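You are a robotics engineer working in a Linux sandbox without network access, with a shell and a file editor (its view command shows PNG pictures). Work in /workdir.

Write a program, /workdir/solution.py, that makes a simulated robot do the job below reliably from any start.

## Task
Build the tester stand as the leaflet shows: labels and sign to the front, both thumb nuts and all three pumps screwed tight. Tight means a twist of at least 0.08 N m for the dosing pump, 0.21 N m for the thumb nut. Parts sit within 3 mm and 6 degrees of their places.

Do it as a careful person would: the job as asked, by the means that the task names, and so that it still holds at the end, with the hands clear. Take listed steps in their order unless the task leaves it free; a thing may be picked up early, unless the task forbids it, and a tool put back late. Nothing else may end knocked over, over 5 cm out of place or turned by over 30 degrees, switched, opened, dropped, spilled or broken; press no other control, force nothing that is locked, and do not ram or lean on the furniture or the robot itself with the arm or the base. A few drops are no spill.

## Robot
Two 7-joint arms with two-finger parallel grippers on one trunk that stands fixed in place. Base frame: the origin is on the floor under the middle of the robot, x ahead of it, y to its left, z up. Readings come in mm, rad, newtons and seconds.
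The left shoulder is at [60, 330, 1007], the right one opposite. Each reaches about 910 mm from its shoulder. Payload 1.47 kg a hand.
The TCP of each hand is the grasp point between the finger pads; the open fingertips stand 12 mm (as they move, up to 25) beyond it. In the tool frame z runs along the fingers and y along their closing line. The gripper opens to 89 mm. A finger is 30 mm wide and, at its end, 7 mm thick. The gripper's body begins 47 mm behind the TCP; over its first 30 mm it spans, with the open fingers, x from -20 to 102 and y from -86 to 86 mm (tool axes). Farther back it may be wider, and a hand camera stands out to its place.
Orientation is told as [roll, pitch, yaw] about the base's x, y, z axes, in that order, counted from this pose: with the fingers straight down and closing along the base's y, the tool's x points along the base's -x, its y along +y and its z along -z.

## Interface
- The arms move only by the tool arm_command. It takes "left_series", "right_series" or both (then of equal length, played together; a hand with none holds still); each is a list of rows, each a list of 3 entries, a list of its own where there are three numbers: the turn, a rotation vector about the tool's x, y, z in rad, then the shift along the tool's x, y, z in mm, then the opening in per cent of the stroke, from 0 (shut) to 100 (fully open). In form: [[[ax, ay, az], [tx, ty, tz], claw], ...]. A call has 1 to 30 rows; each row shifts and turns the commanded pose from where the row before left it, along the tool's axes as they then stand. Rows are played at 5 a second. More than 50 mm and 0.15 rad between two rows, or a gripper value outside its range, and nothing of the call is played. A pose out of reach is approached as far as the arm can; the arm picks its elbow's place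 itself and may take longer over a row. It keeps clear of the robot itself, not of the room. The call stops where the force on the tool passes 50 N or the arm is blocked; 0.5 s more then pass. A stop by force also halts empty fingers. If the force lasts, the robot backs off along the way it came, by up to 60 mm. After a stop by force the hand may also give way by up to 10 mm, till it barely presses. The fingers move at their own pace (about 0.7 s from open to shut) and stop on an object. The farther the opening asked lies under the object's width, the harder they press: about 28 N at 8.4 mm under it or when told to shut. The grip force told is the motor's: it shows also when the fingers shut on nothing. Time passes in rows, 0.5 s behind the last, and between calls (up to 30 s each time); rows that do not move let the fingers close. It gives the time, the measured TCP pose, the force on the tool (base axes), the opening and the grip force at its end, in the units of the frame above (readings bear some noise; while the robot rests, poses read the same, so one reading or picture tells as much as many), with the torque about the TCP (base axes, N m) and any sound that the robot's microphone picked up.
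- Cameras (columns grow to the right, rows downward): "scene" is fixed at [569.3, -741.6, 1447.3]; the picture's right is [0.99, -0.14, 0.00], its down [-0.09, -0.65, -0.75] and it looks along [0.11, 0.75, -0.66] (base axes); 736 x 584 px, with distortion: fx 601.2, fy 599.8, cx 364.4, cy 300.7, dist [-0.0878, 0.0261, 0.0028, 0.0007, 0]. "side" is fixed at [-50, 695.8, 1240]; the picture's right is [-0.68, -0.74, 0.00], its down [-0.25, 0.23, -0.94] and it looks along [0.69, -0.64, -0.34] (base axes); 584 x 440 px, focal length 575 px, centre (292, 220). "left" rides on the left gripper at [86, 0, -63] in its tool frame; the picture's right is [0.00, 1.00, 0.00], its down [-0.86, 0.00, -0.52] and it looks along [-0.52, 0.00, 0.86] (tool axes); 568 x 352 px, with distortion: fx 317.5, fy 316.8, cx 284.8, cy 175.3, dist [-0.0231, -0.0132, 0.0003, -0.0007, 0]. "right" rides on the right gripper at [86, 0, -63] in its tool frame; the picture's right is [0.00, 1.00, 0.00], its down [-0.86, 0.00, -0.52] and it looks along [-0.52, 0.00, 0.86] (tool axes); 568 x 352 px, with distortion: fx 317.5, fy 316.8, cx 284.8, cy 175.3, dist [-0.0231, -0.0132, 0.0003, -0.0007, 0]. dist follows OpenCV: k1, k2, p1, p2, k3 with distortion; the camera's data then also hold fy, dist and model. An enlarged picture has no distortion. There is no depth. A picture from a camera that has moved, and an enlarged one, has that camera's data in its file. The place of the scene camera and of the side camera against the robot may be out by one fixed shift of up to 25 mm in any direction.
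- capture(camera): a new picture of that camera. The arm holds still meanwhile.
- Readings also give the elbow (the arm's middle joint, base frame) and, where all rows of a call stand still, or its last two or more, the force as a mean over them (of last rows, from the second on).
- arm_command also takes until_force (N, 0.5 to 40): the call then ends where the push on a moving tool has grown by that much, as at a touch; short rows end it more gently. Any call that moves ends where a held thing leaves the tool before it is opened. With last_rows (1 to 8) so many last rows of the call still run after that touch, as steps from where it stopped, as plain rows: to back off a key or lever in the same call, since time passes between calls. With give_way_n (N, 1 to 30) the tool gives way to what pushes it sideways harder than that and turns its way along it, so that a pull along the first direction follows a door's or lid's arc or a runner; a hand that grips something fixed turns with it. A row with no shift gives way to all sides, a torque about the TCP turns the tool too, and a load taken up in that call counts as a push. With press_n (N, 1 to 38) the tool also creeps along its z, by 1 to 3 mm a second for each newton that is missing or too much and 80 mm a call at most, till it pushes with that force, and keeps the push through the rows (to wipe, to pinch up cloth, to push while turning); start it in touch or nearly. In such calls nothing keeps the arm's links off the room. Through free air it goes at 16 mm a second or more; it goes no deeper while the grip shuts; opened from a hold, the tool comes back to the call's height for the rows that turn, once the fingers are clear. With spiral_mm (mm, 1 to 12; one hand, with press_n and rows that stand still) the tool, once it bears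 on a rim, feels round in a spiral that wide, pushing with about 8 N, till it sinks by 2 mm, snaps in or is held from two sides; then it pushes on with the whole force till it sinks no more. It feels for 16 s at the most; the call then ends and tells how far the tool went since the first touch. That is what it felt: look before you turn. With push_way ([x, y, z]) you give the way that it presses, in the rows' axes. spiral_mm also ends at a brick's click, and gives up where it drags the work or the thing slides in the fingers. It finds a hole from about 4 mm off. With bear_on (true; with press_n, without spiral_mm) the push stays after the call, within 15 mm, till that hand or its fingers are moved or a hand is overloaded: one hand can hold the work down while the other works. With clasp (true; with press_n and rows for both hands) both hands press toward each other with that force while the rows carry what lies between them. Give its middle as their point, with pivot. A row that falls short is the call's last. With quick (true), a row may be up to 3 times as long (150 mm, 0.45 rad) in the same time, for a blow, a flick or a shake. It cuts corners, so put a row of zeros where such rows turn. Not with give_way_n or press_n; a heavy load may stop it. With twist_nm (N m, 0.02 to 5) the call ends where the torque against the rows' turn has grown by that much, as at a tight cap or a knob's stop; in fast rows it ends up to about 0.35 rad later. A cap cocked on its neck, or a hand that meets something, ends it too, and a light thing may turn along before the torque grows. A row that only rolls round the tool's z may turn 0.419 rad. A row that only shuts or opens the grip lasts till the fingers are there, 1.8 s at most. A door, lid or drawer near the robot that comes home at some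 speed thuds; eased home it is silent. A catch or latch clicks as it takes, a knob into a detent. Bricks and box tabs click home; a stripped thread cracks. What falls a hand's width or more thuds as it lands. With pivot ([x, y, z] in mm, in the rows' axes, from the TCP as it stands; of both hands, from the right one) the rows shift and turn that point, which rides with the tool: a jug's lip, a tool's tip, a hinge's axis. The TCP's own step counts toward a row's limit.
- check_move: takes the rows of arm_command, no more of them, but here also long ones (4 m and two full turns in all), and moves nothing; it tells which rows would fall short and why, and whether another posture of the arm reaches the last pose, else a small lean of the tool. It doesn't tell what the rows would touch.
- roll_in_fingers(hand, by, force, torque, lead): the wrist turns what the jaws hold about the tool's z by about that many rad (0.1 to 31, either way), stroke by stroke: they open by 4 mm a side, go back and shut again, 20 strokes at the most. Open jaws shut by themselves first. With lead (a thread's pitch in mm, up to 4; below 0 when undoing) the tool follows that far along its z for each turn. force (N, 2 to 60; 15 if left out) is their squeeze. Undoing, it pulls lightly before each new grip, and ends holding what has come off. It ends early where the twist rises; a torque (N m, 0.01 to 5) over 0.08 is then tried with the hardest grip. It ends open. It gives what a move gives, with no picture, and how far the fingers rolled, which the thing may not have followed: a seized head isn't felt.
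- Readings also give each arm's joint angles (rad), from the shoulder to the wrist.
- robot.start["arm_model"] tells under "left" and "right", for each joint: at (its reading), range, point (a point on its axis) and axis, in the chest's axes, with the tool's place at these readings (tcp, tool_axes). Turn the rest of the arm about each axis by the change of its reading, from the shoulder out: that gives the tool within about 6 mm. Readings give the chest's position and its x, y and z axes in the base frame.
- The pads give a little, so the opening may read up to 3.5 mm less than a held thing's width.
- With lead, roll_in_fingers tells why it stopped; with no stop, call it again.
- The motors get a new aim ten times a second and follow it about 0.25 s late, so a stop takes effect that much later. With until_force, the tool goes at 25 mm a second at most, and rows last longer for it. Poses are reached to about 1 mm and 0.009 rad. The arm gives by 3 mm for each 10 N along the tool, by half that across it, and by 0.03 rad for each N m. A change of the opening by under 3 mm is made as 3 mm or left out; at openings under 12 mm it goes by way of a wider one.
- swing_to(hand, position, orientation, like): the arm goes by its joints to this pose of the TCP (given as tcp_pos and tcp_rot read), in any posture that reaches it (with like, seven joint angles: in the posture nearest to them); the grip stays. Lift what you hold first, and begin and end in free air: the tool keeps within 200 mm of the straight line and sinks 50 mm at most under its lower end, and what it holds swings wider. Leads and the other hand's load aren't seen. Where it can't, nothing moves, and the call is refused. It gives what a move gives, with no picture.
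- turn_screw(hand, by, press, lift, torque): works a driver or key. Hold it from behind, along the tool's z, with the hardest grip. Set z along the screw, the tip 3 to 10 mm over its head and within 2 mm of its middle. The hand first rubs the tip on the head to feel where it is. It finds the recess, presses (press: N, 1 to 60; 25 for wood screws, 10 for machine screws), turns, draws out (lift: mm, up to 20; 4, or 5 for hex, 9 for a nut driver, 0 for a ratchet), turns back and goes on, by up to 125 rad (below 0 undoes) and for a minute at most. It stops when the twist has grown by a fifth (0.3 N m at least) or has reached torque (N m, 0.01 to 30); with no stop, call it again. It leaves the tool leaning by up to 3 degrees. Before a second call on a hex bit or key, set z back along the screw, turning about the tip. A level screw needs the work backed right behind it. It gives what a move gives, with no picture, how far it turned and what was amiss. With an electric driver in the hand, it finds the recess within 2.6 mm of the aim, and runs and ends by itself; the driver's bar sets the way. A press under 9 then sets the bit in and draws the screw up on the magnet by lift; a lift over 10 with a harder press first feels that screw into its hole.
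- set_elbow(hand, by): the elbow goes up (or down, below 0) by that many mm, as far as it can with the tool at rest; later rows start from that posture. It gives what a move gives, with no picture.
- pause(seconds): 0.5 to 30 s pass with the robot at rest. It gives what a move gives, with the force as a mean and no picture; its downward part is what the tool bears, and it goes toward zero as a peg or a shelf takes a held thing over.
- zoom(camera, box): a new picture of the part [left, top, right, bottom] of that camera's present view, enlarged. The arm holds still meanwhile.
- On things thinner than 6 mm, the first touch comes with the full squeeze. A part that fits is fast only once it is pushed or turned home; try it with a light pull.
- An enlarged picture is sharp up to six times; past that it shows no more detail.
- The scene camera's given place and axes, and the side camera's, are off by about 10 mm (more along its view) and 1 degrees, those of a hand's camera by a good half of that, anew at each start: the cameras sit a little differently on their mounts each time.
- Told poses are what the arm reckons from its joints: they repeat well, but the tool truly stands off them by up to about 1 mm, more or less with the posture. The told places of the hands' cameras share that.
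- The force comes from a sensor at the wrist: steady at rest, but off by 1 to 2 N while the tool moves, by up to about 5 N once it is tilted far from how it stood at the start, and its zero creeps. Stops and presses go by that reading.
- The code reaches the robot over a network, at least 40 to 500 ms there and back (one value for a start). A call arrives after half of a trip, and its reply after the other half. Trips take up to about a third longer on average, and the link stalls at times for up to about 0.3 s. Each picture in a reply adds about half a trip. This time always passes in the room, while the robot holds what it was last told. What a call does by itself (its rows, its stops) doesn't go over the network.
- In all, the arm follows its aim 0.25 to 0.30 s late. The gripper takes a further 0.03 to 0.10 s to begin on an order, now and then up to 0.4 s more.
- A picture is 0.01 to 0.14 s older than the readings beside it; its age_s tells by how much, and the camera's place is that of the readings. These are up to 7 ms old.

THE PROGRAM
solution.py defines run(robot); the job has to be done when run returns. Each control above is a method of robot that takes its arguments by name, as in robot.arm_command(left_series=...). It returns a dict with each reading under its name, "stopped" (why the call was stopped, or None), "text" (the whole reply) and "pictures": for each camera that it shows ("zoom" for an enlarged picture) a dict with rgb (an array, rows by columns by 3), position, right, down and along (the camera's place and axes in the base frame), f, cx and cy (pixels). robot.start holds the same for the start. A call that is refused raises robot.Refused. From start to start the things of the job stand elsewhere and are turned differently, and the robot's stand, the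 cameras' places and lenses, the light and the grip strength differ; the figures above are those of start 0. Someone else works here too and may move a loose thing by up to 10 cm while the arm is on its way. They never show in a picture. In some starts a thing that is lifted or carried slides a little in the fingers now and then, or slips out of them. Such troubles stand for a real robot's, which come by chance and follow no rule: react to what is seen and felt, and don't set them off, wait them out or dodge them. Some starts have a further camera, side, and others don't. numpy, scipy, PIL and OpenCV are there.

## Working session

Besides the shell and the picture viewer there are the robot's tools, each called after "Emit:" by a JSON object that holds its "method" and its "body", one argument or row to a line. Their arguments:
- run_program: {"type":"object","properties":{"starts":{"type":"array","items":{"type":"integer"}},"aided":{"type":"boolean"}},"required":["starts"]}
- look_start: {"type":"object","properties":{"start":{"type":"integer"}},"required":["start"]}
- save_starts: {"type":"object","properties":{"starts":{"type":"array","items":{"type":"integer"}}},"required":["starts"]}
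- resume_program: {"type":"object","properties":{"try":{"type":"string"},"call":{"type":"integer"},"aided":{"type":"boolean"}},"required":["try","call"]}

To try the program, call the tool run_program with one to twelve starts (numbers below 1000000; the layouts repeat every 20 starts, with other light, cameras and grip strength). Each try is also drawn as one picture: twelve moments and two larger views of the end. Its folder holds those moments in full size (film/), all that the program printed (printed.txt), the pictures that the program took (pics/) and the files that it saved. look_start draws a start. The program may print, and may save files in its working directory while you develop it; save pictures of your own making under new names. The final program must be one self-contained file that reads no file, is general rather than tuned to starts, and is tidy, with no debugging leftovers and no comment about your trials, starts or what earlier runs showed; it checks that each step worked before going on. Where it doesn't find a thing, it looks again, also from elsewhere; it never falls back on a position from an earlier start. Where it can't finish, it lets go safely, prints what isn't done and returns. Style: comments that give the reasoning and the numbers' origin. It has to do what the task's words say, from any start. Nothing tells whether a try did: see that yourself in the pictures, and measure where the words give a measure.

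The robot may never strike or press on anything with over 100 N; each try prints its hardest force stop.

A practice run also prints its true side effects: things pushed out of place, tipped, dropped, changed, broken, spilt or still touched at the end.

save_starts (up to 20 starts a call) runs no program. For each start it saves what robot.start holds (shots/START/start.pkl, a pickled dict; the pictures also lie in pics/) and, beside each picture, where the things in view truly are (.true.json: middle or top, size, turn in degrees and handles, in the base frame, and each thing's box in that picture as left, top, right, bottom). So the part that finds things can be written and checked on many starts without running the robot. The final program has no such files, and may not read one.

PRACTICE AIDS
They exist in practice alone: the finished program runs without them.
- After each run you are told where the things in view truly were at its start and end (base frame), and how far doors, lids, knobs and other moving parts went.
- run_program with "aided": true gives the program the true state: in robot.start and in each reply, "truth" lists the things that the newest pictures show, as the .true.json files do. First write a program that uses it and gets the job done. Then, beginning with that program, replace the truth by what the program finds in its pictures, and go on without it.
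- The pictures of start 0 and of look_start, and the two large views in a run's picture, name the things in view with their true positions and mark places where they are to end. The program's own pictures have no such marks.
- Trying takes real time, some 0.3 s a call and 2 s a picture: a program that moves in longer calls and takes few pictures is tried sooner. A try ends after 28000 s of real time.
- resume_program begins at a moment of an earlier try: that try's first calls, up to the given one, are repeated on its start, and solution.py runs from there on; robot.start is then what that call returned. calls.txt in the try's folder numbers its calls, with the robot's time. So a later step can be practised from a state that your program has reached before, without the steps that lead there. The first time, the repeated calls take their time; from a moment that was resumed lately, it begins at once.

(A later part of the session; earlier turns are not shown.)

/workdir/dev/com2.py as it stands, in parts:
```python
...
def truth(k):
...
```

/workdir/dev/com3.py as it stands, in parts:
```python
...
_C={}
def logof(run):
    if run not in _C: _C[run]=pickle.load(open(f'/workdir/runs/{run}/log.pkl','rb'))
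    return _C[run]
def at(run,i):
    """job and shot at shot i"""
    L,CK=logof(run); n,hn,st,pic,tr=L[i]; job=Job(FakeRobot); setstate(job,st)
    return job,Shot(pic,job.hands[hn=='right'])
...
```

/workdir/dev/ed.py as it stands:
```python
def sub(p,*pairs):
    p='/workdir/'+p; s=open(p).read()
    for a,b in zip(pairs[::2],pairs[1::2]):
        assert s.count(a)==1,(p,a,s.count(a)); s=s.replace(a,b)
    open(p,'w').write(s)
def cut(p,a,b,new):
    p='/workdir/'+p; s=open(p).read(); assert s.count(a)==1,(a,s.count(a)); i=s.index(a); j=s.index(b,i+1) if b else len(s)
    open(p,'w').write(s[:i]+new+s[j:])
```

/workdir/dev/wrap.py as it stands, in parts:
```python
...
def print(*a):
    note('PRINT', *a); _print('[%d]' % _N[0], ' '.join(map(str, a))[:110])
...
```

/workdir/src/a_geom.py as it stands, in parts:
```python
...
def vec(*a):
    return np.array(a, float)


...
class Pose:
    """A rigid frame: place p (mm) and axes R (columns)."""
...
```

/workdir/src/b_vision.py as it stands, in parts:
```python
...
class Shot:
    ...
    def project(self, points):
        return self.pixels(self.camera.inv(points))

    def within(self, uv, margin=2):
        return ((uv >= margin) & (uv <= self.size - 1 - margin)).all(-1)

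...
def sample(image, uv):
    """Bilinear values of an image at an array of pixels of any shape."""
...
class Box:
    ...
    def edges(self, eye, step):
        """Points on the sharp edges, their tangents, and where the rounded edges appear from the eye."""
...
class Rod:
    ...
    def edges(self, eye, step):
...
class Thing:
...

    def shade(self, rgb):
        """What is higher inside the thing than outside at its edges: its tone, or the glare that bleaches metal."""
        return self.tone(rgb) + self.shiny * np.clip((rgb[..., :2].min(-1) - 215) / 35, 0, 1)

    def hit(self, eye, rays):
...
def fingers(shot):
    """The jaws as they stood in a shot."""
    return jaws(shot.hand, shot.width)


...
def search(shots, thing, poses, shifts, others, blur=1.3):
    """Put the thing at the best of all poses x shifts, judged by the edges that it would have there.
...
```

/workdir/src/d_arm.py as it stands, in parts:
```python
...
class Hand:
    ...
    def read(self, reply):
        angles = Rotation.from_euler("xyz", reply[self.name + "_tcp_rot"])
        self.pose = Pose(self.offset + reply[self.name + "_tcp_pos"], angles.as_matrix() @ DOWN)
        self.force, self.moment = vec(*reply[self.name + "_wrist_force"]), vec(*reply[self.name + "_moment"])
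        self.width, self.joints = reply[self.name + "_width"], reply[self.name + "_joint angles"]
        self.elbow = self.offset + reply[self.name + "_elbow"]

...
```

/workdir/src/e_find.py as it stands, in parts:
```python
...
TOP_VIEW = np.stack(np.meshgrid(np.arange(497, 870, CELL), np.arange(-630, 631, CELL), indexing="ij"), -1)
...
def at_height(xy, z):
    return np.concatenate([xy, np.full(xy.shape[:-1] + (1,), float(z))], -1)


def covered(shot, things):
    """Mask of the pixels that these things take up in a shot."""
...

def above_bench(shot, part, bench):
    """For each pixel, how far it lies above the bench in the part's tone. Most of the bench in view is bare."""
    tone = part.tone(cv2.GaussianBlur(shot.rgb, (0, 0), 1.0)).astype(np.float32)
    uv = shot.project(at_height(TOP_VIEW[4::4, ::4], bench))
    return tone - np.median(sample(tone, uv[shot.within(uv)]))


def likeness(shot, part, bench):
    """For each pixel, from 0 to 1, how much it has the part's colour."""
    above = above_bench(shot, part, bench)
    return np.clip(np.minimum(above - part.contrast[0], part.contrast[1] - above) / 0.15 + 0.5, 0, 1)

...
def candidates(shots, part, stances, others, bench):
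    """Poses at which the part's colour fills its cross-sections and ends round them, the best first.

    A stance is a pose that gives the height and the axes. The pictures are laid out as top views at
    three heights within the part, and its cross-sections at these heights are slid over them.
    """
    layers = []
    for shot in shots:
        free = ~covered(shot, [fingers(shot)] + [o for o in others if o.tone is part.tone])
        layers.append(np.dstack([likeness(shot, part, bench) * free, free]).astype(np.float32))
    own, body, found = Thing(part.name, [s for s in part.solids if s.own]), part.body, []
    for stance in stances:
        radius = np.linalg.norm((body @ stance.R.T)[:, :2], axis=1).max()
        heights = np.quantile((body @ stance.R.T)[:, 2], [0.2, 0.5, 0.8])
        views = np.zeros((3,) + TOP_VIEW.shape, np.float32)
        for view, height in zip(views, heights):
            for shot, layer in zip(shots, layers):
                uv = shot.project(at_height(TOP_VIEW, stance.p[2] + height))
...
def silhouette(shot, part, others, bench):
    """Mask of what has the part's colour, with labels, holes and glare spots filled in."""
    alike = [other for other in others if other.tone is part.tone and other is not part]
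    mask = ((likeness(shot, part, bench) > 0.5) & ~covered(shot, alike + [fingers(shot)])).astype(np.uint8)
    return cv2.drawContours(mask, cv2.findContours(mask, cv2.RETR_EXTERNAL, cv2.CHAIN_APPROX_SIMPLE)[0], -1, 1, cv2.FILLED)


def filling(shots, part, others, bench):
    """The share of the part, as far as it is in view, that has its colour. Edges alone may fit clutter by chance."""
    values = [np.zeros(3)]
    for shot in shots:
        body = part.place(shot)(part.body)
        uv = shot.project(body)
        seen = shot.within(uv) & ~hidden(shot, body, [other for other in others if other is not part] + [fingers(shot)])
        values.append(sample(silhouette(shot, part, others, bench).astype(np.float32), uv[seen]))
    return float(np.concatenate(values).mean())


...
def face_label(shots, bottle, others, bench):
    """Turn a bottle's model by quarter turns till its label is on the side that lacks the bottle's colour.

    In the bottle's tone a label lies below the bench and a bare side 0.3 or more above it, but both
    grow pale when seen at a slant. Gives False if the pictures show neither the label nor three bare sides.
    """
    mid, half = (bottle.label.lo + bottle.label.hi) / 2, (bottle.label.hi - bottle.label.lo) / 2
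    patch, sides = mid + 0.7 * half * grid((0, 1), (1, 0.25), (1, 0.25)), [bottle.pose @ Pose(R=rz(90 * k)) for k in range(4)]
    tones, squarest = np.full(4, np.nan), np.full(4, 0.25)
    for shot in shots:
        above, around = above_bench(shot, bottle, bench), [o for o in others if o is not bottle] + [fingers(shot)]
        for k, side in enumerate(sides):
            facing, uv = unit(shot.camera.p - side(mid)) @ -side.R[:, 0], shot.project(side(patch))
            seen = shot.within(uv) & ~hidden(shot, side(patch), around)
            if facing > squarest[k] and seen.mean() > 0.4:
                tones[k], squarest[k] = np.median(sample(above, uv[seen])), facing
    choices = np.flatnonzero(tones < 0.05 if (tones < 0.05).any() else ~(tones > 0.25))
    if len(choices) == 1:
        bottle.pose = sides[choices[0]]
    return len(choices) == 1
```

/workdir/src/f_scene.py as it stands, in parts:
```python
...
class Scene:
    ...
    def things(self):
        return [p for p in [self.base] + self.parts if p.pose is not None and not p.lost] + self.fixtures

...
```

View /workdir/pics/m.png

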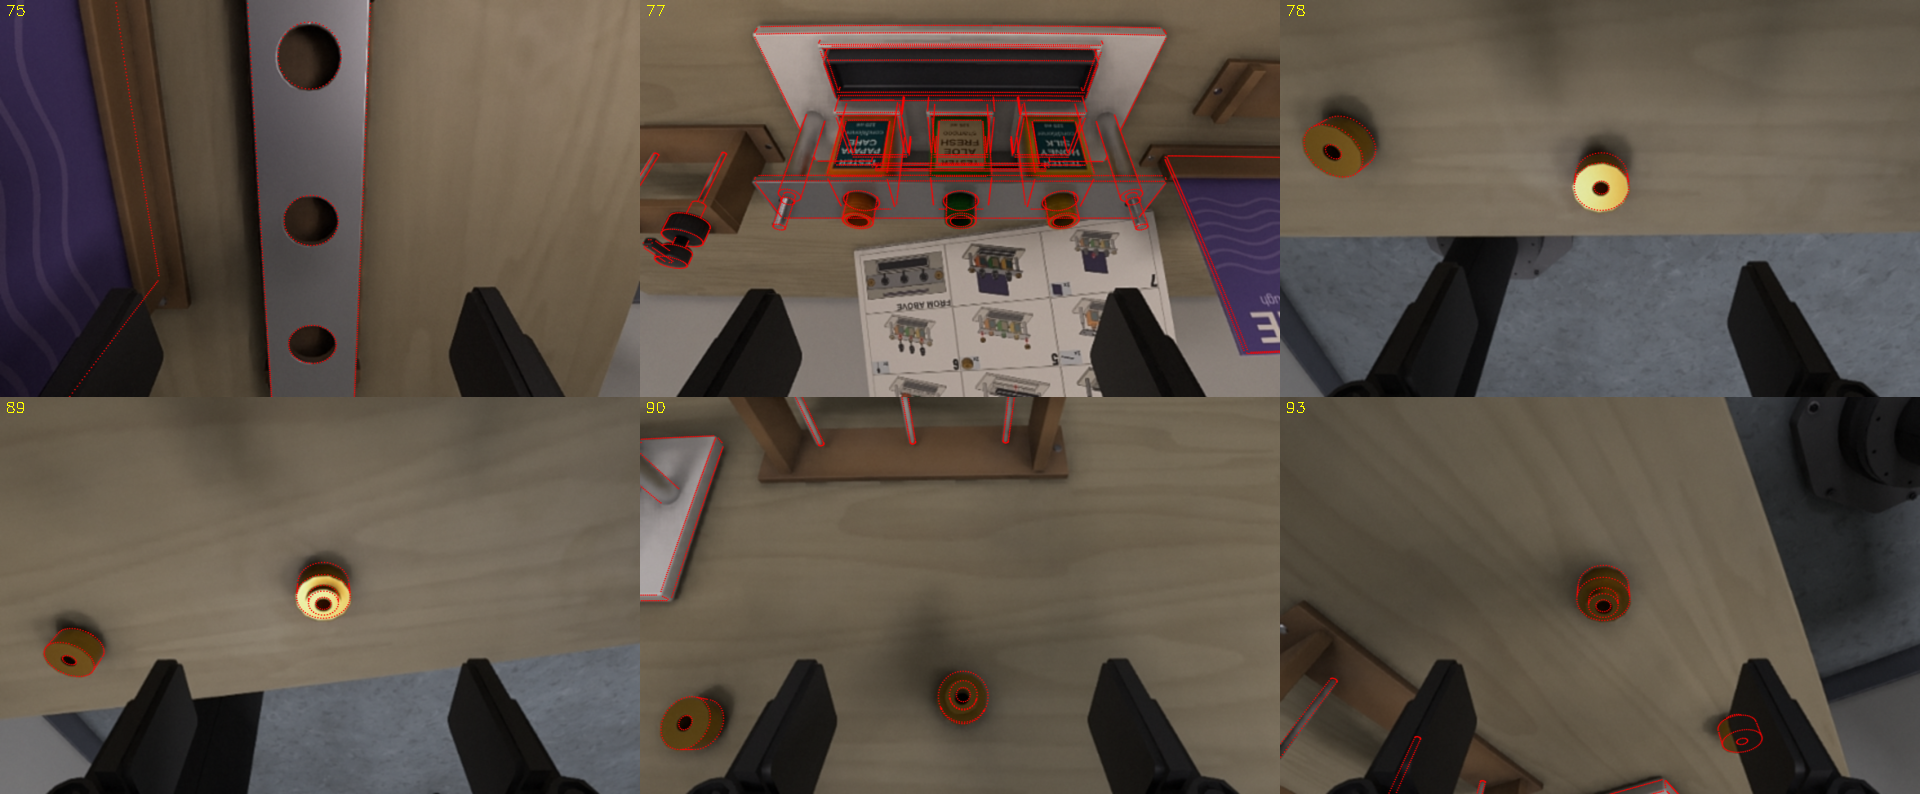

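```bash
cd /workdir; dev/T 049_start66 304 322 | grep -v refine | cut -c1-230 | grep -E "plan|PRINT|cand"; echo; dev/T 049_start66 488 526 | grep -v -E "refine|cand" | cut -c1-260; grep -n "nut" runs/049_start66/printed.txt | tail -12
```

```text
   # cand thumb nut 0.81 0.61 (578.3, -391.7, 753.1; yaw 54.0, tilt 90.0) [0.6 0.8 0. ]
   # cand thumb nut 0.79 0.83 (584.1, -383.9, 760.3; yaw 179.7, tilt 7.9) [ 0.1 -0.1 -1. ]
   # cand thumb nut 0.78 1.0 (584.6, -384.2, 740.1; yaw 0.0, tilt 0.0) [0. 0. 1.]
   # cand thumb nut 0.6 0.59 (584.7, -384.3, 757.1; yaw -180.0, tilt 0.0) [ 0. -0. -1.]
   # cand thumb nut 0.58 0.91 (584.2, -384.1, 741.0; yaw -0.0, tilt 1.6) [ 0. -0.  1.]
   # cand thumb nut 0.57 0.4 (576.6, -375.8, 753.4; yaw -45.2, tilt 84.3) [ 0.7 -0.7 -0.1]
   # plan thumb nut right grip (0.0, 0.0, 29.4; yaw 180.0, tilt 0.0) tool (585.0, -384.4, 770.4; yaw 180.0, tilt 1.6) to (708.6, -125.7, 849.5; yaw -0.2, tilt 0.0) (708.6, -125.7, 878.9; yaw

488 r n=13  (604.0, -290.0, 971.8; yaw -155.3, tilt 4.7) F[-0.4 -0.1 -0.8] w=88.9 | right hand out of reach, approached as far as the arm can: row 1 (row 1: joint 6, 7 at its end (1 is at th
489 r n=5  (604.0, -290.1, 971.9; yaw -154.9, tilt 4.7) F[-0.5  0.2 -0.7] w=88.9 | right hand out of reach, approached as far as the arm can: row 1 (row 1: joint 6, 7 at its end (1 is at the
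490 r n=23  (633.1, -343.5, 832.0; yaw 45.0, tilt 4.0) F[-0.3 -0.1 -1. ] w=88.9
491 capt r shot 115
492 r n=30  (631.7, -341.4, 858.7; yaw 82.5, tilt 4.1) F[-0.3 -0.2 -0.8] w=88.9 | right hand out of reach, approached as far as the arm can: row 8 (row 8: joint 6 at its end (1 is at the sho
493 r n=30  (630.0, -339.5, 859.3; yaw 93.2, tilt 4.4) F[-0.3 -0.2 -0.4] w=88.9 | right hand out of reach, approached as far as the arm can: row 4 (row 4: joint 6 at its end (1 is at the sho
   # plan thumb nut right grip (-17.7, -0.0, -11.7; yaw 0.0, tilt 55.0) tool (625.5, -333.3, 768.8; yaw 180.0, tilt 55.0) to (584.0, -346.0, 753.1; yaw 45.0, tilt 90.0) (575.7, -354.3, 770.8
494 r n=15  (625.8, -333.3, 838.7; yaw -179.9, tilt 55.2) F[-1.3  0.5 -0.4] w=88.9
495 capt r shot 116
496 r n=1  (626.1, -333.4, 838.9; yaw -180.0, tilt 55.3) F[-1.4  0.5 -0.4] w=38.9
497 r n=2  (623.9, -334.1, 822.8; yaw -179.9, tilt 54.7) F[-1.4  0.6 -0.3] w=38.9
498 r n=15 {'until_force': 4.0} (625.0, -334.5, 768.0; yaw -179.9, tilt 54.8) F[-1.2  0.4 -0.2] w=38.9
499 r n=1  (624.9, -334.6, 767.9; yaw -179.9, tilt 55.2) F[-1.4  0.6 -0.2] w=26.3
500 r n=9 {'until_force': 12.0} (624.2, -333.1, 798.7; yaw 179.8, tilt 54.9) F[-1.5  0.6 -0.7] w=26.3
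501 r n=27  (576.4, -355.1, 795.7; yaw 44.9, tilt 35.0) F[-0.8  0.4 -1. ] w=26.3
502 r n=9 {'until_force': 4.0} (575.5, -353.8, 772.0; yaw 45.0, tilt 35.1) F[-1.1  0.1  0.1] w=26.3 STOP row 8 (right hand): touch
503 r n=2  (575.6, -354.9, 773.8; yaw 45.0, tilt 35.0) F[-0.7  0.1 -1. ] w=26.3
504 r n=6 {'until_force': 4.0} (575.7, -354.7, 771.9; yaw 45.1, tilt 35.1) F[-1.2  0.  -0.2] w=26.3 STOP row 4 (right hand): touch
505 r n=1  (575.7, -354.6, 771.8; yaw 45.1, tilt 35.1) F[-0.8  0.  -0.7] w=38.5
506 r n=5  (575.6, -354.1, 841.6; yaw 45.0, tilt 35.1) F[-0.8  0.2 -0.6] w=38.5
507 r n=7  (468.2, -372.5, 982.1; yaw 15.1, tilt 4.2) F[-0.4 -0.2 -1.1] w=88.9
508 capt r shot 117
509 r n=30  (575.7, -290.7, 973.0; yaw -145.6, tilt 4.3) F[-0.3 -0.3 -0.8] w=88.9 | right hand out of reach, approached as far as the arm can: row 28 (row 28: joint 6, 7 at its end (1 is at 
510 r n=10  (574.5, -290.0, 972.0; yaw -145.1, tilt 4.7) F[-0.6  0.1 -0.8] w=88.9 | right hand out of reach, approached as far as the arm can: row 1 (row 1: joint 6, 7 at its end (1 is at th
511 r n=6  (574.5, -289.8, 972.0; yaw -144.7, tilt 4.7) F[-0.5  0.1 -1. ] w=88.9 | right hand out of reach, approached as far as the arm can: row 1 (row 1: joint 6, 7 at its end (1 is at the
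512 r n=11  (573.5, -288.9, 972.0; yaw -144.1, tilt 4.7) F[-0.9  0.1 -0.9] w=88.9 | right hand out of reach, approached as far as the arm can: row 1 (row 1: joint 6, 7 at its end (1 is at th
513 r n=3  (574.3, -288.9, 971.2; yaw -143.6, tilt 5.1) F[-0.5  0.2 -0.9] w=88.9 | right hand out of reach, approached as far as the arm can: row 1 (row 1: joint 6, 7 at its end (1 is at the
514 r n=22  (583.0, -354.5, 837.0; yaw 59.7, tilt 3.9) F[-0.5  0.  -1. ] w=88.9
515 capt r shot 118
516 r n=30  (580.9, -338.5, 837.2; yaw -147.4, tilt 3.7) F[-0.3  0.1 -1.2] w=88.9 | right hand out of reach, approached as far as the arm can: row 22 (row 22: joint 6, 7 at its end (1 is at 
517 r n=15  (579.8, -338.2, 837.4; yaw -147.0, tilt 3.6) F[-0.4  0.1 -1.1] w=88.9 | right hand out of reach, approached as far as the arm can: row 1 (row 1: joint 6, 7 at its end (1 is at th
518 r n=11  (579.0, -338.4, 836.2; yaw -146.0, tilt 3.3) F[-0.7  0.6 -1.4] w=88.9 | right hand out of reach, approached as far as the arm can: row 1 (row 1: joint 6, 7 at its end (1 is at th
519 r n=17  (577.8, -337.7, 836.5; yaw -145.5, tilt 3.3) F[-0.5 -0.1 -1.1] w=88.9 | right hand out of reach, approached as far as the arm can: row 1 (row 1: joint 6, 7 at its end (1 is at th
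520 r n=9  (576.2, -336.3, 836.4; yaw -144.6, tilt 3.3) F[-0.5  0.  -1. ] w=88.9 | right hand out of reach, approached as far as the arm can: row 1 (row 1: joint 6, 7 at its end (1 is at the
521 r n=8  (603.8, -345.6, 836.4; yaw 169.8, tilt 3.6) F[-0.4  0.1 -0.9] w=88.9
522 capt r shot 119
   # plan thumb nut right grip (-17.7, 0.0, 28.7; yaw 180.0, tilt 55.0) tool (604.1, -327.5, 772.2; yaw -135.5, tilt 35.1) to (708.6, -125.7, 849.5; yaw -0.2, tilt 0.0) (690.9, -125.6, 878.2
523 r n=14  (569.3, -339.8, 842.1; yaw -170.5, tilt 14.8) F[ 0.2 -0.1 -2. ] w=88.9 | right hand out of reach, approached as far as the arm can: row 6 (row 6: joint 6, 7 at its end (1 is at t
   # PRINT trouble: the right hand stopped: fell short of its pose
524 r n=6  (567.4, -339.8, 855.8; yaw -170.6, tilt 14.8) F[-0.5  0.2 -1.5] w=88.9 | right hand out of reach, approached as far as the arm can: row 2 (row 2: joint 6, 7 at its end (1 is at th
   # PRINT Given up: the thumb nut could not be fitted. Not done: thumb nut, thumb nut.
525 r n=6  (479.6, -399.8, 1021.5; yaw -179.7, tilt 0.2) F[-0.4  0.3 -1. ] w=88.9
526 swin r n=0  (480.1, -400.3, 1022.6; yaw -179.8, tilt 0.0) F[-0.2  0.2 -1. ] w=88.9
18:[389] trouble: the fingers shut to 14.8 mm on the thumb nut
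19:[407] found thumb nut (598.4, -336.4, 758.4; yaw -180.0, tilt 0.6) [ 0.  0. -1.]
20:[413] trouble: the fingers shut to 14.8 mm on the thumb nut
21:[430] found thumb nut (607.7, -334.3, 757.1; yaw 180.0, tilt 0.0) [-0. -0. -1.]
22:[436] trouble: the fingers shut to 15.1 mm on the thumb nut
23:[453] found thumb nut (620.2, -334.2, 757.1; yaw 180.0, tilt 0.0) [-0. -0. -1.]
24:[459] trouble: the fingers shut to 14.4 mm on the thumb nut
25:[474] found thumb nut (629.4, -334.4, 757.1; yaw 180.0, tilt 0.0) [-0. -0. -1.]
26:[480] trouble: the fingers shut to 14.0 mm on the thumb nut
27:[493] found thumb nut (643.3, -333.3, 757.1; yaw 180.0, tilt 0.0) [-0. -0. -1.]
28:[522] found thumb nut (584.6, -348.5, 754.4; yaw 44.5, tilt 89.9) [0.7 0.7 0. ]
30:[524] Given up: the thumb nut could not be fitted. Not done: thumb nut, thumb nut.
```

```bash
cd /workdir; grep -E "^(50[5-9]|514|516|521|523) " runs/049_start66/trace.txt | sed -e 's/F\[.*w=/w=/' | cut -c1-330; for r in runs/04[3-9]*; do n=$(grep -c "out of reach" $r/trace.txt); [ $n -gt 0 ] && echo $r $n; done
```

```text
505 t=1345.3 arm_ r n=1  (575.7, -354.6, 771.8; yaw 45.1, tilt 35.1) w=38.5 q[-1.1 1.1 1.2 1.8 2.2 -0.6 -0.4]
506 t=1347.0 arm_ r n=5  (575.6, -354.1, 841.6; yaw 45.0, tilt 35.1) w=38.5 q[-1.2 1.0 1.4 1.8 2.3 -0.7 -0.4]
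507 t=1349.1 arm_ r n=7  (468.2, -372.5, 982.1; yaw 15.1, tilt 4.2) w=88.9 q[-1.1 0.5 1.4 1.7 2.6 -1.3 0.1]
508 t=0.0 capt r shot 117
509 t=1355.7 arm_ r n=30  (575.7, -290.7, 973.0; yaw -145.6, tilt 4.3) w=88.9 q[-0.5 1.1 1.5 1.1 2.0 -1.7 -3.1] | right hand out of reach, approached as far as the arm can: row 28 (row 28: joint 6, 7 at its end (1 is at the shoulder); short by 5.0 mm and 0.122 rad)
514 t=1365.1 arm_ r n=22  (583.0, -354.5, 837.0; yaw 59.7, tilt 3.9) w=88.9 q[-0.5 1.0 0.9 1.3 2.4 -1.2 -0.7]
516 t=1370.5 arm_ r n=30  (580.9, -338.5, 837.2; yaw -147.4, tilt 3.7) w=88.9 q[-0.5 1.4 1.5 1.2 1.8 -1.7 -3.1] | right hand out of reach, approached as far as the arm can: row 22 (row 22: joint 6, 7 at its end (1 is at the shoulder); short by 2.0 mm and 0.14 rad)
521 t=1376.3 arm_ r n=8  (603.8, -345.6, 836.4; yaw 169.8, tilt 3.6) w=88.9 q[-0.4 1.3 1.3 0.9 2.0 -1.6 -2.5]
523 t=1379.8 arm_ r n=14  (569.3, -339.8, 842.1; yaw -170.5, tilt 14.8) w=88.9 q[-0.2 1.2 0.7 0.6 2.5 -1.7 -3.1] | right hand out of reach, approached as far as the arm can: row 6 (row 6: joint 6, 7 at its end (1 is at the shoulder); short by 2.0 mm and 0.087 rad)
runs/049_start66 70
```

```bash
cd /workdir; cat > /tmp/lay.py <<'E'
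exec(open('dev/com3.py').read())
for k in range(20):
    T=truth(k); print(k,' '.join('%s(%.0f,%.0f,%.0f)'%(t.name[:3],t.pose.p[0],t.pose.p[1],t.pose.yaw) for t in T if isinstance(t,(Bottle,Tray,Nut))))
E
python3 /tmp/lay.py; for r in runs/04[34]*; do echo $r $(grep -h -E "trouble|Given|GAVE|built" $r/printed.txt | sed -e 's/trouble: //' | cut -c1-70 | head -5 | tr '\n' ';'); done
```

```text
0 ora(568,216,9) yel(586,307,20) gre(567,406,-13) dri(638,-281,3) nut(558,-235,16) nut(586,-297,-0)
1 ora(577,151,-21) yel(608,303,2) gre(572,406,-47) dri(664,-268,-1) nut(550,-201,-1) nut(583,-94,16)
2 ora(553,110,-9) yel(580,296,22) gre(542,411,-28) dri(615,-262,-14) nut(535,-291,-15) nut(542,-121,-7)
3 ora(560,209,9) yel(586,312,-3) gre(540,410,-23) dri(611,-264,3) nut(543,-270,-15) nut(548,-218,-26)
4 ora(559,200,-14) yel(574,296,16) gre(609,414,-15) dri(651,-296,1) nut(549,-212,29) nut(577,-282,14)
5 ora(555,98,31) yel(570,307,7) gre(571,402,-22) dri(676,-271,-6) nut(541,-252,23) nut(594,-183,5)
6 ora(614,252,6) yel(546,298,7) gre(557,398,-47) dri(639,-278,20) nut(533,-315,25) nut(555,-186,30)
7 ora(591,191,-3) yel(594,295,29) gre(575,397,15) dri(677,-334,-4) nut(558,-221,-12) nut(585,-284,22)
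8 ora(606,198,10) yel(568,293,-5) gre(571,422,-22) dri(634,-264,-9) nut(536,-256,-26) nut(565,-336,3)
9 ora(568,149,-8) yel(562,318,-7) gre(563,417,-22) dri(668,-313,1) nut(554,-309,-22) nut(563,-177,-34)
10 ora(574,198,8) yel(546,310,-8) gre(575,417,-35) dri(643,-266,-6) nut(540,-260,-22) nut(580,-206,-13)
11 ora(571,140,-0) yel(582,298,-13) gre(546,394,4) dri(672,-257,2) nut(556,-266,5) nut(585,-216,23)
12 ora(596,191,-12) yel(564,304,26) gre(574,433,-22) dri(681,-312,-2) nut(524,-281,2) nut(565,-232,-27)
13 ora(558,123,-24) yel(556,307,23) gre(563,403,-26) dri(652,-301,2) nut(531,-307,-7) nut(576,-226,-24)
14 ora(561,223,19) yel(592,315,-0) gre(554,395,-41) dri(653,-332,-4) nut(538,-299,-1) nut(589,-239,32)
15 ora(563,150,6) yel(586,317,-17) gre(552,394,7) dri(678,-286,-2) nut(532,-169,-35) nut(598,-239,18)
16 ora(583,154,2) yel(578,288,-10) gre(595,357,-8) dri(680,-269,1) nut(541,-176,-15) nut(581,-315,22)
17 ora(558,213,13) yel(595,301,-8) gre(594,372,-24) dri(620,-292,-3) nut(542,-251,-1) nut(555,-326,-0)
18 ora(544,205,-12) yel(576,302,22) gre(596,429,-32) dri(676,-307,8) nut(555,-351,22) nut(580,-207,-18)
19 ora(590,155,8) yel(608,311,11) gre(599,441,-24) dri(662,-337,-3) nut(558,-125,30) nut(576,-294,15)
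runs/043_start60
runs/043_start61 [109] the fingers shut to 52.9 mm on the locking plate;
runs/043_start62 [107] the fingers shut to 51.8 mm on the locking plate;
runs/043_start63
runs/043_start64 [31] the fingers met something above the drip tray;[118] the fingers shut to 54.4 mm on the locking plate;[130] the fingers shut to 54.4 mm on the locking plate;[142] the fingers shut to 53.6 mm on the locking plate;[154] the fingers shut to 53.6 mm on the locking plate;
runs/043_start65 [33] the fingers shut to 0.0 mm on the drip tray;[120] the fingers shut to 52.9 mm on the locking plate;[208] the thumb nut is not where it was;
runs/043_start66 [66] the orange bottle stopped 4.6 mm above its seat;
runs/043_start67 [32] the right hand stopped: stopped in row 19 (right hand): the held ;[102] the left hand stopped: stopped in row 5 (left hand): the held th;[116] the left hand stopped: stopped in row 12 (left hand): the held t;[146] the fingers shut to 55.1 mm on the locking plate;
runs/043_start68 [135] the fingers shut to 14.4 mm on the thumb nut;[224] the left hand stopped: stopped in row 5 (left hand): the held th;[230] no hand can take the thumb nut where it is;[234] no hand can take the thumb nut where it is;[238] no hand can take the thumb nut where it is;
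runs/043_start69
runs/043_start70
runs/043_start71
runs/044_start72 [33] the fingers shut to 0.0 mm on the drip tray;
runs/044_start73 [33] the fingers shut to 0.0 mm on the drip tray;
runs/044_start74
runs/044_start75
runs/044_start76
runs/044_start77 [190] the right hand stopped: stopped in row 8 (right hand): the held ;[204] the right hand stopped: stopped in row 7 (right hand): the held ;
runs/044_start78
runs/044_start79 [33] the fingers shut to 0.0 mm on the drip tray;
runs/044_start80 [31] the fingers met something above the drip tray;[140] the right hand stopped: stopped in row 8 (right hand): the held ;
runs/044_start81 [38] the right hand stopped: stopped in row 5 (right hand): the held t;[52] the right hand stopped: stopped in row 4 (right hand): the held t;[162] the right hand stopped: stopped in row 5 (right hand): the held ;[260] the thumb nut does not come tight;[336] the thumb nut does not come tight;
runs/044_start82 [84] the green bottle stopped 4.5 mm above its seat;
runs/044_start83 [523] the sign is not in its seat;
```

View /workdir/start0/pics/000_scene.png

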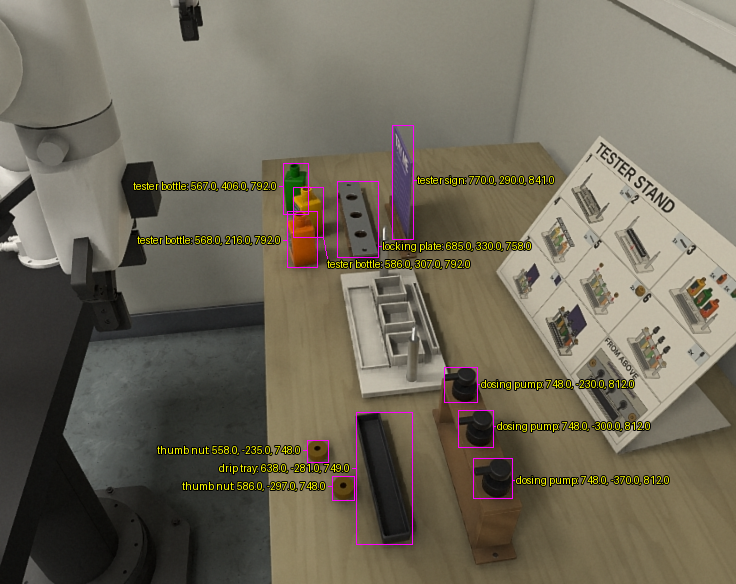

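```bash
cd /workdir; cat > /tmp/e1.py <<'E'
exec(open('/workdir/dev/ed.py').read())
sub('src/e_find.py','''def above_bench(shot, part, bench):
    """For each pixel, how far it lies above the bench in the part's tone. Most of the bench in view is bare."""
    tone = part.tone(cv2.GaussianBlur(shot.rgb, (0, 0), 1.0)).astype(np.float32)
    uv = shot.project(at_height(TOP_VIEW[4::4, ::4], bench))
    return tone - np.median(sample(tone, uv[shot.within(uv)]))


def likeness(shot, part, bench):
    """For each pixel, from 0 to 1, how much it has the part's colour."""
    above = above_bench(shot, part, bench)
''','''def above_bench(shot, part, others, bench):
    """For each pixel, how far it lies above the bench in the part's tone. Where nothing is known to stand, most is bare."""
    tone = part.tone(cv2.GaussianBlur(shot.rgb, (0, 0), 1.0)).astype(np.float32)
    uv = shot.project(at_height(TOP_VIEW[4::4, ::4], bench))
    uv = uv[shot.within(uv)]
    bare = uv[sample(covered(shot, others + [fingers(shot)]).astype(np.uint8), uv) == 0]
    return tone - np.median(sample(tone, bare) if len(bare) > 20 else tone)


def likeness(shot, part, others, bench):
    """For each pixel, from 0 to 1, how much it has the part's colour."""
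    above = above_bench(shot, part, others, bench)
''','likeness(shot, part, bench) * free','likeness(shot, part, others, bench) * free',
'(likeness(shot, part, bench) > 0.5)','(likeness(shot, part, others, bench) > 0.5)',
'above_bench(shot, bottle, bench)','above_bench(shot, bottle, others, bench)',
'''        values.append(sample(silhouette(shot, part, others, bench).astype(np.float32), uv[seen]))
''','''        mask = cv2.dilate(silhouette(shot, part, others, bench), np.ones((5, 5)))       # its border counts as inside
        values.append(sample(mask.astype(np.float32), uv[seen]))
''')
E
python3 /tmp/e1.py
cat > /tmp/fill.py <<'E'
exec(open('dev/com3.py').read())
import re,collections
R=collections.defaultdict(list)
for run in sys.argv[1:]:
    T=open(f'runs/{run}/trace.txt').read().split('\n'); L,CK=logof(run)
    for k,l in enumerate(T):
        m=re.search(r'capt . shot (\d+)',l)
        if not m: continue
        nxt=[]
        for x in T[k+1:]:
            if not x.startswith('   #'): break
            nxt.append(x)
        txt=' '.join(nxt); r=re.search(r"refine \('([^']+)', \(([-\d.]+), ([-\d.]+), ([-\d.]+)[^)]*\)\) ([\d.]+)",txt)
        if not r or 'cand' in txt or int(m[1])<11: continue
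        kind='check' if '# check' in txt else 'sight' if '# sight' in txt else 'nozzle' if 'nozzle' in txt else 'pick'
        j,s=at(run,int(m[1])); c=[p for p in j.parts if p.name==r[1] and p.pose is not None and not p.lost]
        if not c: continue
        p=min(c,key=lambda p:np.linalg.norm(p.pose.p-vec(*map(float,r.groups()[1:4]))))
        if np.linalg.norm(p.pose.p-vec(*map(float,r.groups()[1:4])))>12: continue
        if kind=='pick': p.pose=Pose(vec(*map(float,r.groups()[1:4])),p.pose.R)
        R[kind,p.name].append((round(filling([s],p,j.things(),j.bench),2),float(r[5]),run[:3]+'/'+run[-2:],int(m[1])))
    _C.clear()
for k in sorted(R):
    v=sorted(R[k]); print(k,len(v),'med',v[len(v)//2][0],v[:3])
E
python3 /tmp/fill.py $(cd runs; ls -d 044* 046* 049* 043_start6[0369]*)
```

```text
('check', 'dosing pump') 128 med 0.96 [(0.89, 0.9, '044/78', 47), (0.9, 0.78, '046/81', 78), (0.9, 0.78, '046/81', 80)]
('check', 'drip tray') 27 med 0.99 [(0.98, 0.91, '044/80', 15), (0.98, 0.92, '044/74', 13), (0.98, 0.92, '044/75', 12)]
('check', 'green bottle') 26 med 0.97 [(0.74, 0.88, '044/73', 22), (0.75, 0.95, '046/77', 18), (0.94, 0.95, '044/76', 18)]
('check', 'locking plate') 25 med 0.92 [(0.9, 0.99, '043/69', 25), (0.91, 0.92, '043/63', 25), (0.91, 0.94, '044/73', 28)]
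('check', 'orange bottle') 27 med 0.93 [(0.2, 0.59, '049/61', 81), (0.71, 0.9, '049/69', 16), (0.72, 0.94, '043/63', 16)]
('check', 'sign') 21 med 0.96 [(0.95, 0.86, '044/83', 64), (0.95, 0.9, '044/83', 63), (0.95, 0.97, '044/73', 60)]
('check', 'thumb nut') 59 med 0.88 [(0.77, 0.88, '044/81', 49), (0.78, 0.74, '044/81', 43), (0.79, 0.88, '043/69', 28)]
('check', 'yellow bottle') 26 med 0.97 [(0.73, 0.88, '044/83', 23), (0.93, 0.93, '044/78', 22), (0.94, 0.9, '044/81', 29)]
('nozzle', 'dosing pump') 42 med 0.62 [(0.55, 0.6, '046/81', 50), (0.58, 0.7, '046/81', 42), (0.58, 0.74, '046/72', 51)]
('pick', 'dosing pump') 61 med 0.69 [(0.6, 0.85, '043/69', 32), (0.6, 0.91, '043/69', 38), (0.61, 0.92, '044/82', 45)]
('pick', 'drip tray') 28 med 0.95 [(0.79, 0.93, '044/72', 14), (0.8, 0.55, '044/79', 11), (0.8, 0.65, '044/83', 11)]
('pick', 'green bottle') 37 med 0.83 [(0.76, 0.45, '049/66', 57), (0.78, 0.76, '049/66', 63), (0.8, 0.83, '043/63', 17)]
('pick', 'locking plate') 28 med 1.0 [(0.99, 0.98, '049/61', 94), (1.0, 0.96, '049/62', 52), (1.0, 1.0, '043/60', 22)]
('pick', 'orange bottle') 42 med 0.81 [(0.36, 0.39, '049/61', 31), (0.4, 0.62, '049/61', 30), (0.52, 0.62, '049/61', 68)]
('pick', 'sign') 17 med 0.92 [(0.47, 1.0, '044/77', 52), (0.73, 1.0, '044/73', 51), (0.78, 1.0, '044/78', 48)]
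('pick', 'thumb nut') 76 med 0.64 [(0.26, 0.98, '044/77', 34), (0.27, 0.98, '043/63', 30), (0.29, 0.83, '043/63', 29)]
('pick', 'yellow bottle') 43 med 0.9 [(0.0, 0.28, '049/64', 150), (0.0, 0.33, '049/64', 149), (0.0, 0.34, '049/64', 163)]
('sight', 'dosing pump') 51 med 0.9 [(0.75, 0.85, '044/72', 47), (0.77, 0.91, '044/83', 45), (0.78, 0.83, '044/77', 48)]
('sight', 'drip tray') 27 med 0.88 [(0.77, 0.88, '049/69', 12), (0.78, 0.97, '043/69', 12), (0.78, 0.98, '044/75', 11)]
('sight', 'green bottle') 26 med 0.71 [(0.67, 0.87, '043/63', 18), (0.67, 0.87, '049/66', 70), (0.68, 1.0, '043/66', 20)]
('sight', 'locking plate') 25 med 0.89 [(0.85, 0.98, '044/72', 27), (0.86, 0.96, '044/77', 23), (0.86, 0.97, '046/77', 23)]
('sight', 'orange bottle') 28 med 0.7 [(0.55, 0.79, '049/61', 80), (0.57, 0.33, '049/66', 16), (0.68, 0.96, '044/80', 17)]
('sight', 'thumb nut') 46 med 0.8 [(0.36, 0.83, '049/61', 104), (0.51, 1.0, '049/69', 55), (0.53, 0.98, '044/77', 26)]
('sight', 'yellow bottle') 25 med 0.72 [(0.7, 0.97, '044/72', 24), (0.7, 0.97, '044/75', 20), (0.7, 1.0, '043/69', 21)]
```

```bash
cd /workdir; cat > /tmp/e2.py <<'E'
exec(open('/workdir/dev/ed.py').read())
sub('src/b_vision.py','''    def shade(self, rgb):
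        """What is higher inside the thing than outside at its edges: its tone, or the glare that bleaches metal."""
        return self.tone(rgb) + self.shiny * np.clip((rgb[..., :2].min(-1) - 215) / 35, 0, 1)
''','''    def glare(self, rgb):
        """From 0 to 1, how far the light has bleached it, if it is of metal."""
        return self.shiny * np.clip((rgb[..., :2].min(-1) - 215) / 35, 0, 1)

    def shade(self, rgb):
        """What is higher inside the thing than outside at its edges."""
        return self.tone(rgb) + self.glare(rgb)
''')
sub('src/e_find.py','''    mask = ((likeness(shot, part, others, bench) > 0.5) & ~covered(shot, alike + [fingers(shot)])).astype(np.uint8)
''','''    mask = likeness(shot, part, others, bench) + part.glare(shot.rgb) > 0.5
    mask = (mask & ~covered(shot, alike + [fingers(shot)])).astype(np.uint8)
''')
E
python3 /tmp/e2.py; python3 /tmp/fill.py $(cd runs; ls -d 044_start7[378]* 049_start6[19] 043_start6[3]*) | grep -E "nut|sign|plate"; python3 dev/s4.py 044_start77 w 34 52; cp pics/m.png pics/m1.png
```

```text
('check', 'locking plate') 6 med 0.92 [(0.91, 0.92, '043/63', 25), (0.91, 0.94, '044/73', 28), (0.92, 0.94, '044/77', 24)]
('check', 'sign') 4 med 0.96 [(0.95, 0.97, '044/73', 60), (0.96, 0.97, '044/77', 64), (0.96, 1.0, '044/78', 53)]
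('check', 'thumb nut') 13 med 0.89 [(0.81, 0.92, '049/69', 56), (0.83, 0.87, '044/78', 32), (0.85, 0.91, '044/77', 36)]
('pick', 'locking plate') 7 med 1.0 [(0.99, 0.98, '049/61', 94), (1.0, 1.0, '043/63', 23), (1.0, 1.0, '044/73', 26)]
('pick', 'sign') 4 med 0.78 [(0.47, 1.0, '044/77', 52), (0.73, 1.0, '044/73', 51), (0.78, 1.0, '044/78', 48)]
('pick', 'thumb nut') 20 med 0.95 [(0.42, 0.68, '049/61', 97), (0.66, 0.87, '049/69', 48), (0.74, 0.94, '049/69', 54)]
('sight', 'locking plate') 6 med 0.88 [(0.86, 0.96, '044/77', 23), (0.87, 0.93, '044/73', 27), (0.87, 0.94, '044/78', 24)]
('sight', 'thumb nut') 12 med 0.81 [(0.51, 1.0, '049/69', 55), (0.75, 0.83, '049/61', 104), (0.8, 0.82, '049/69', 64)]
```

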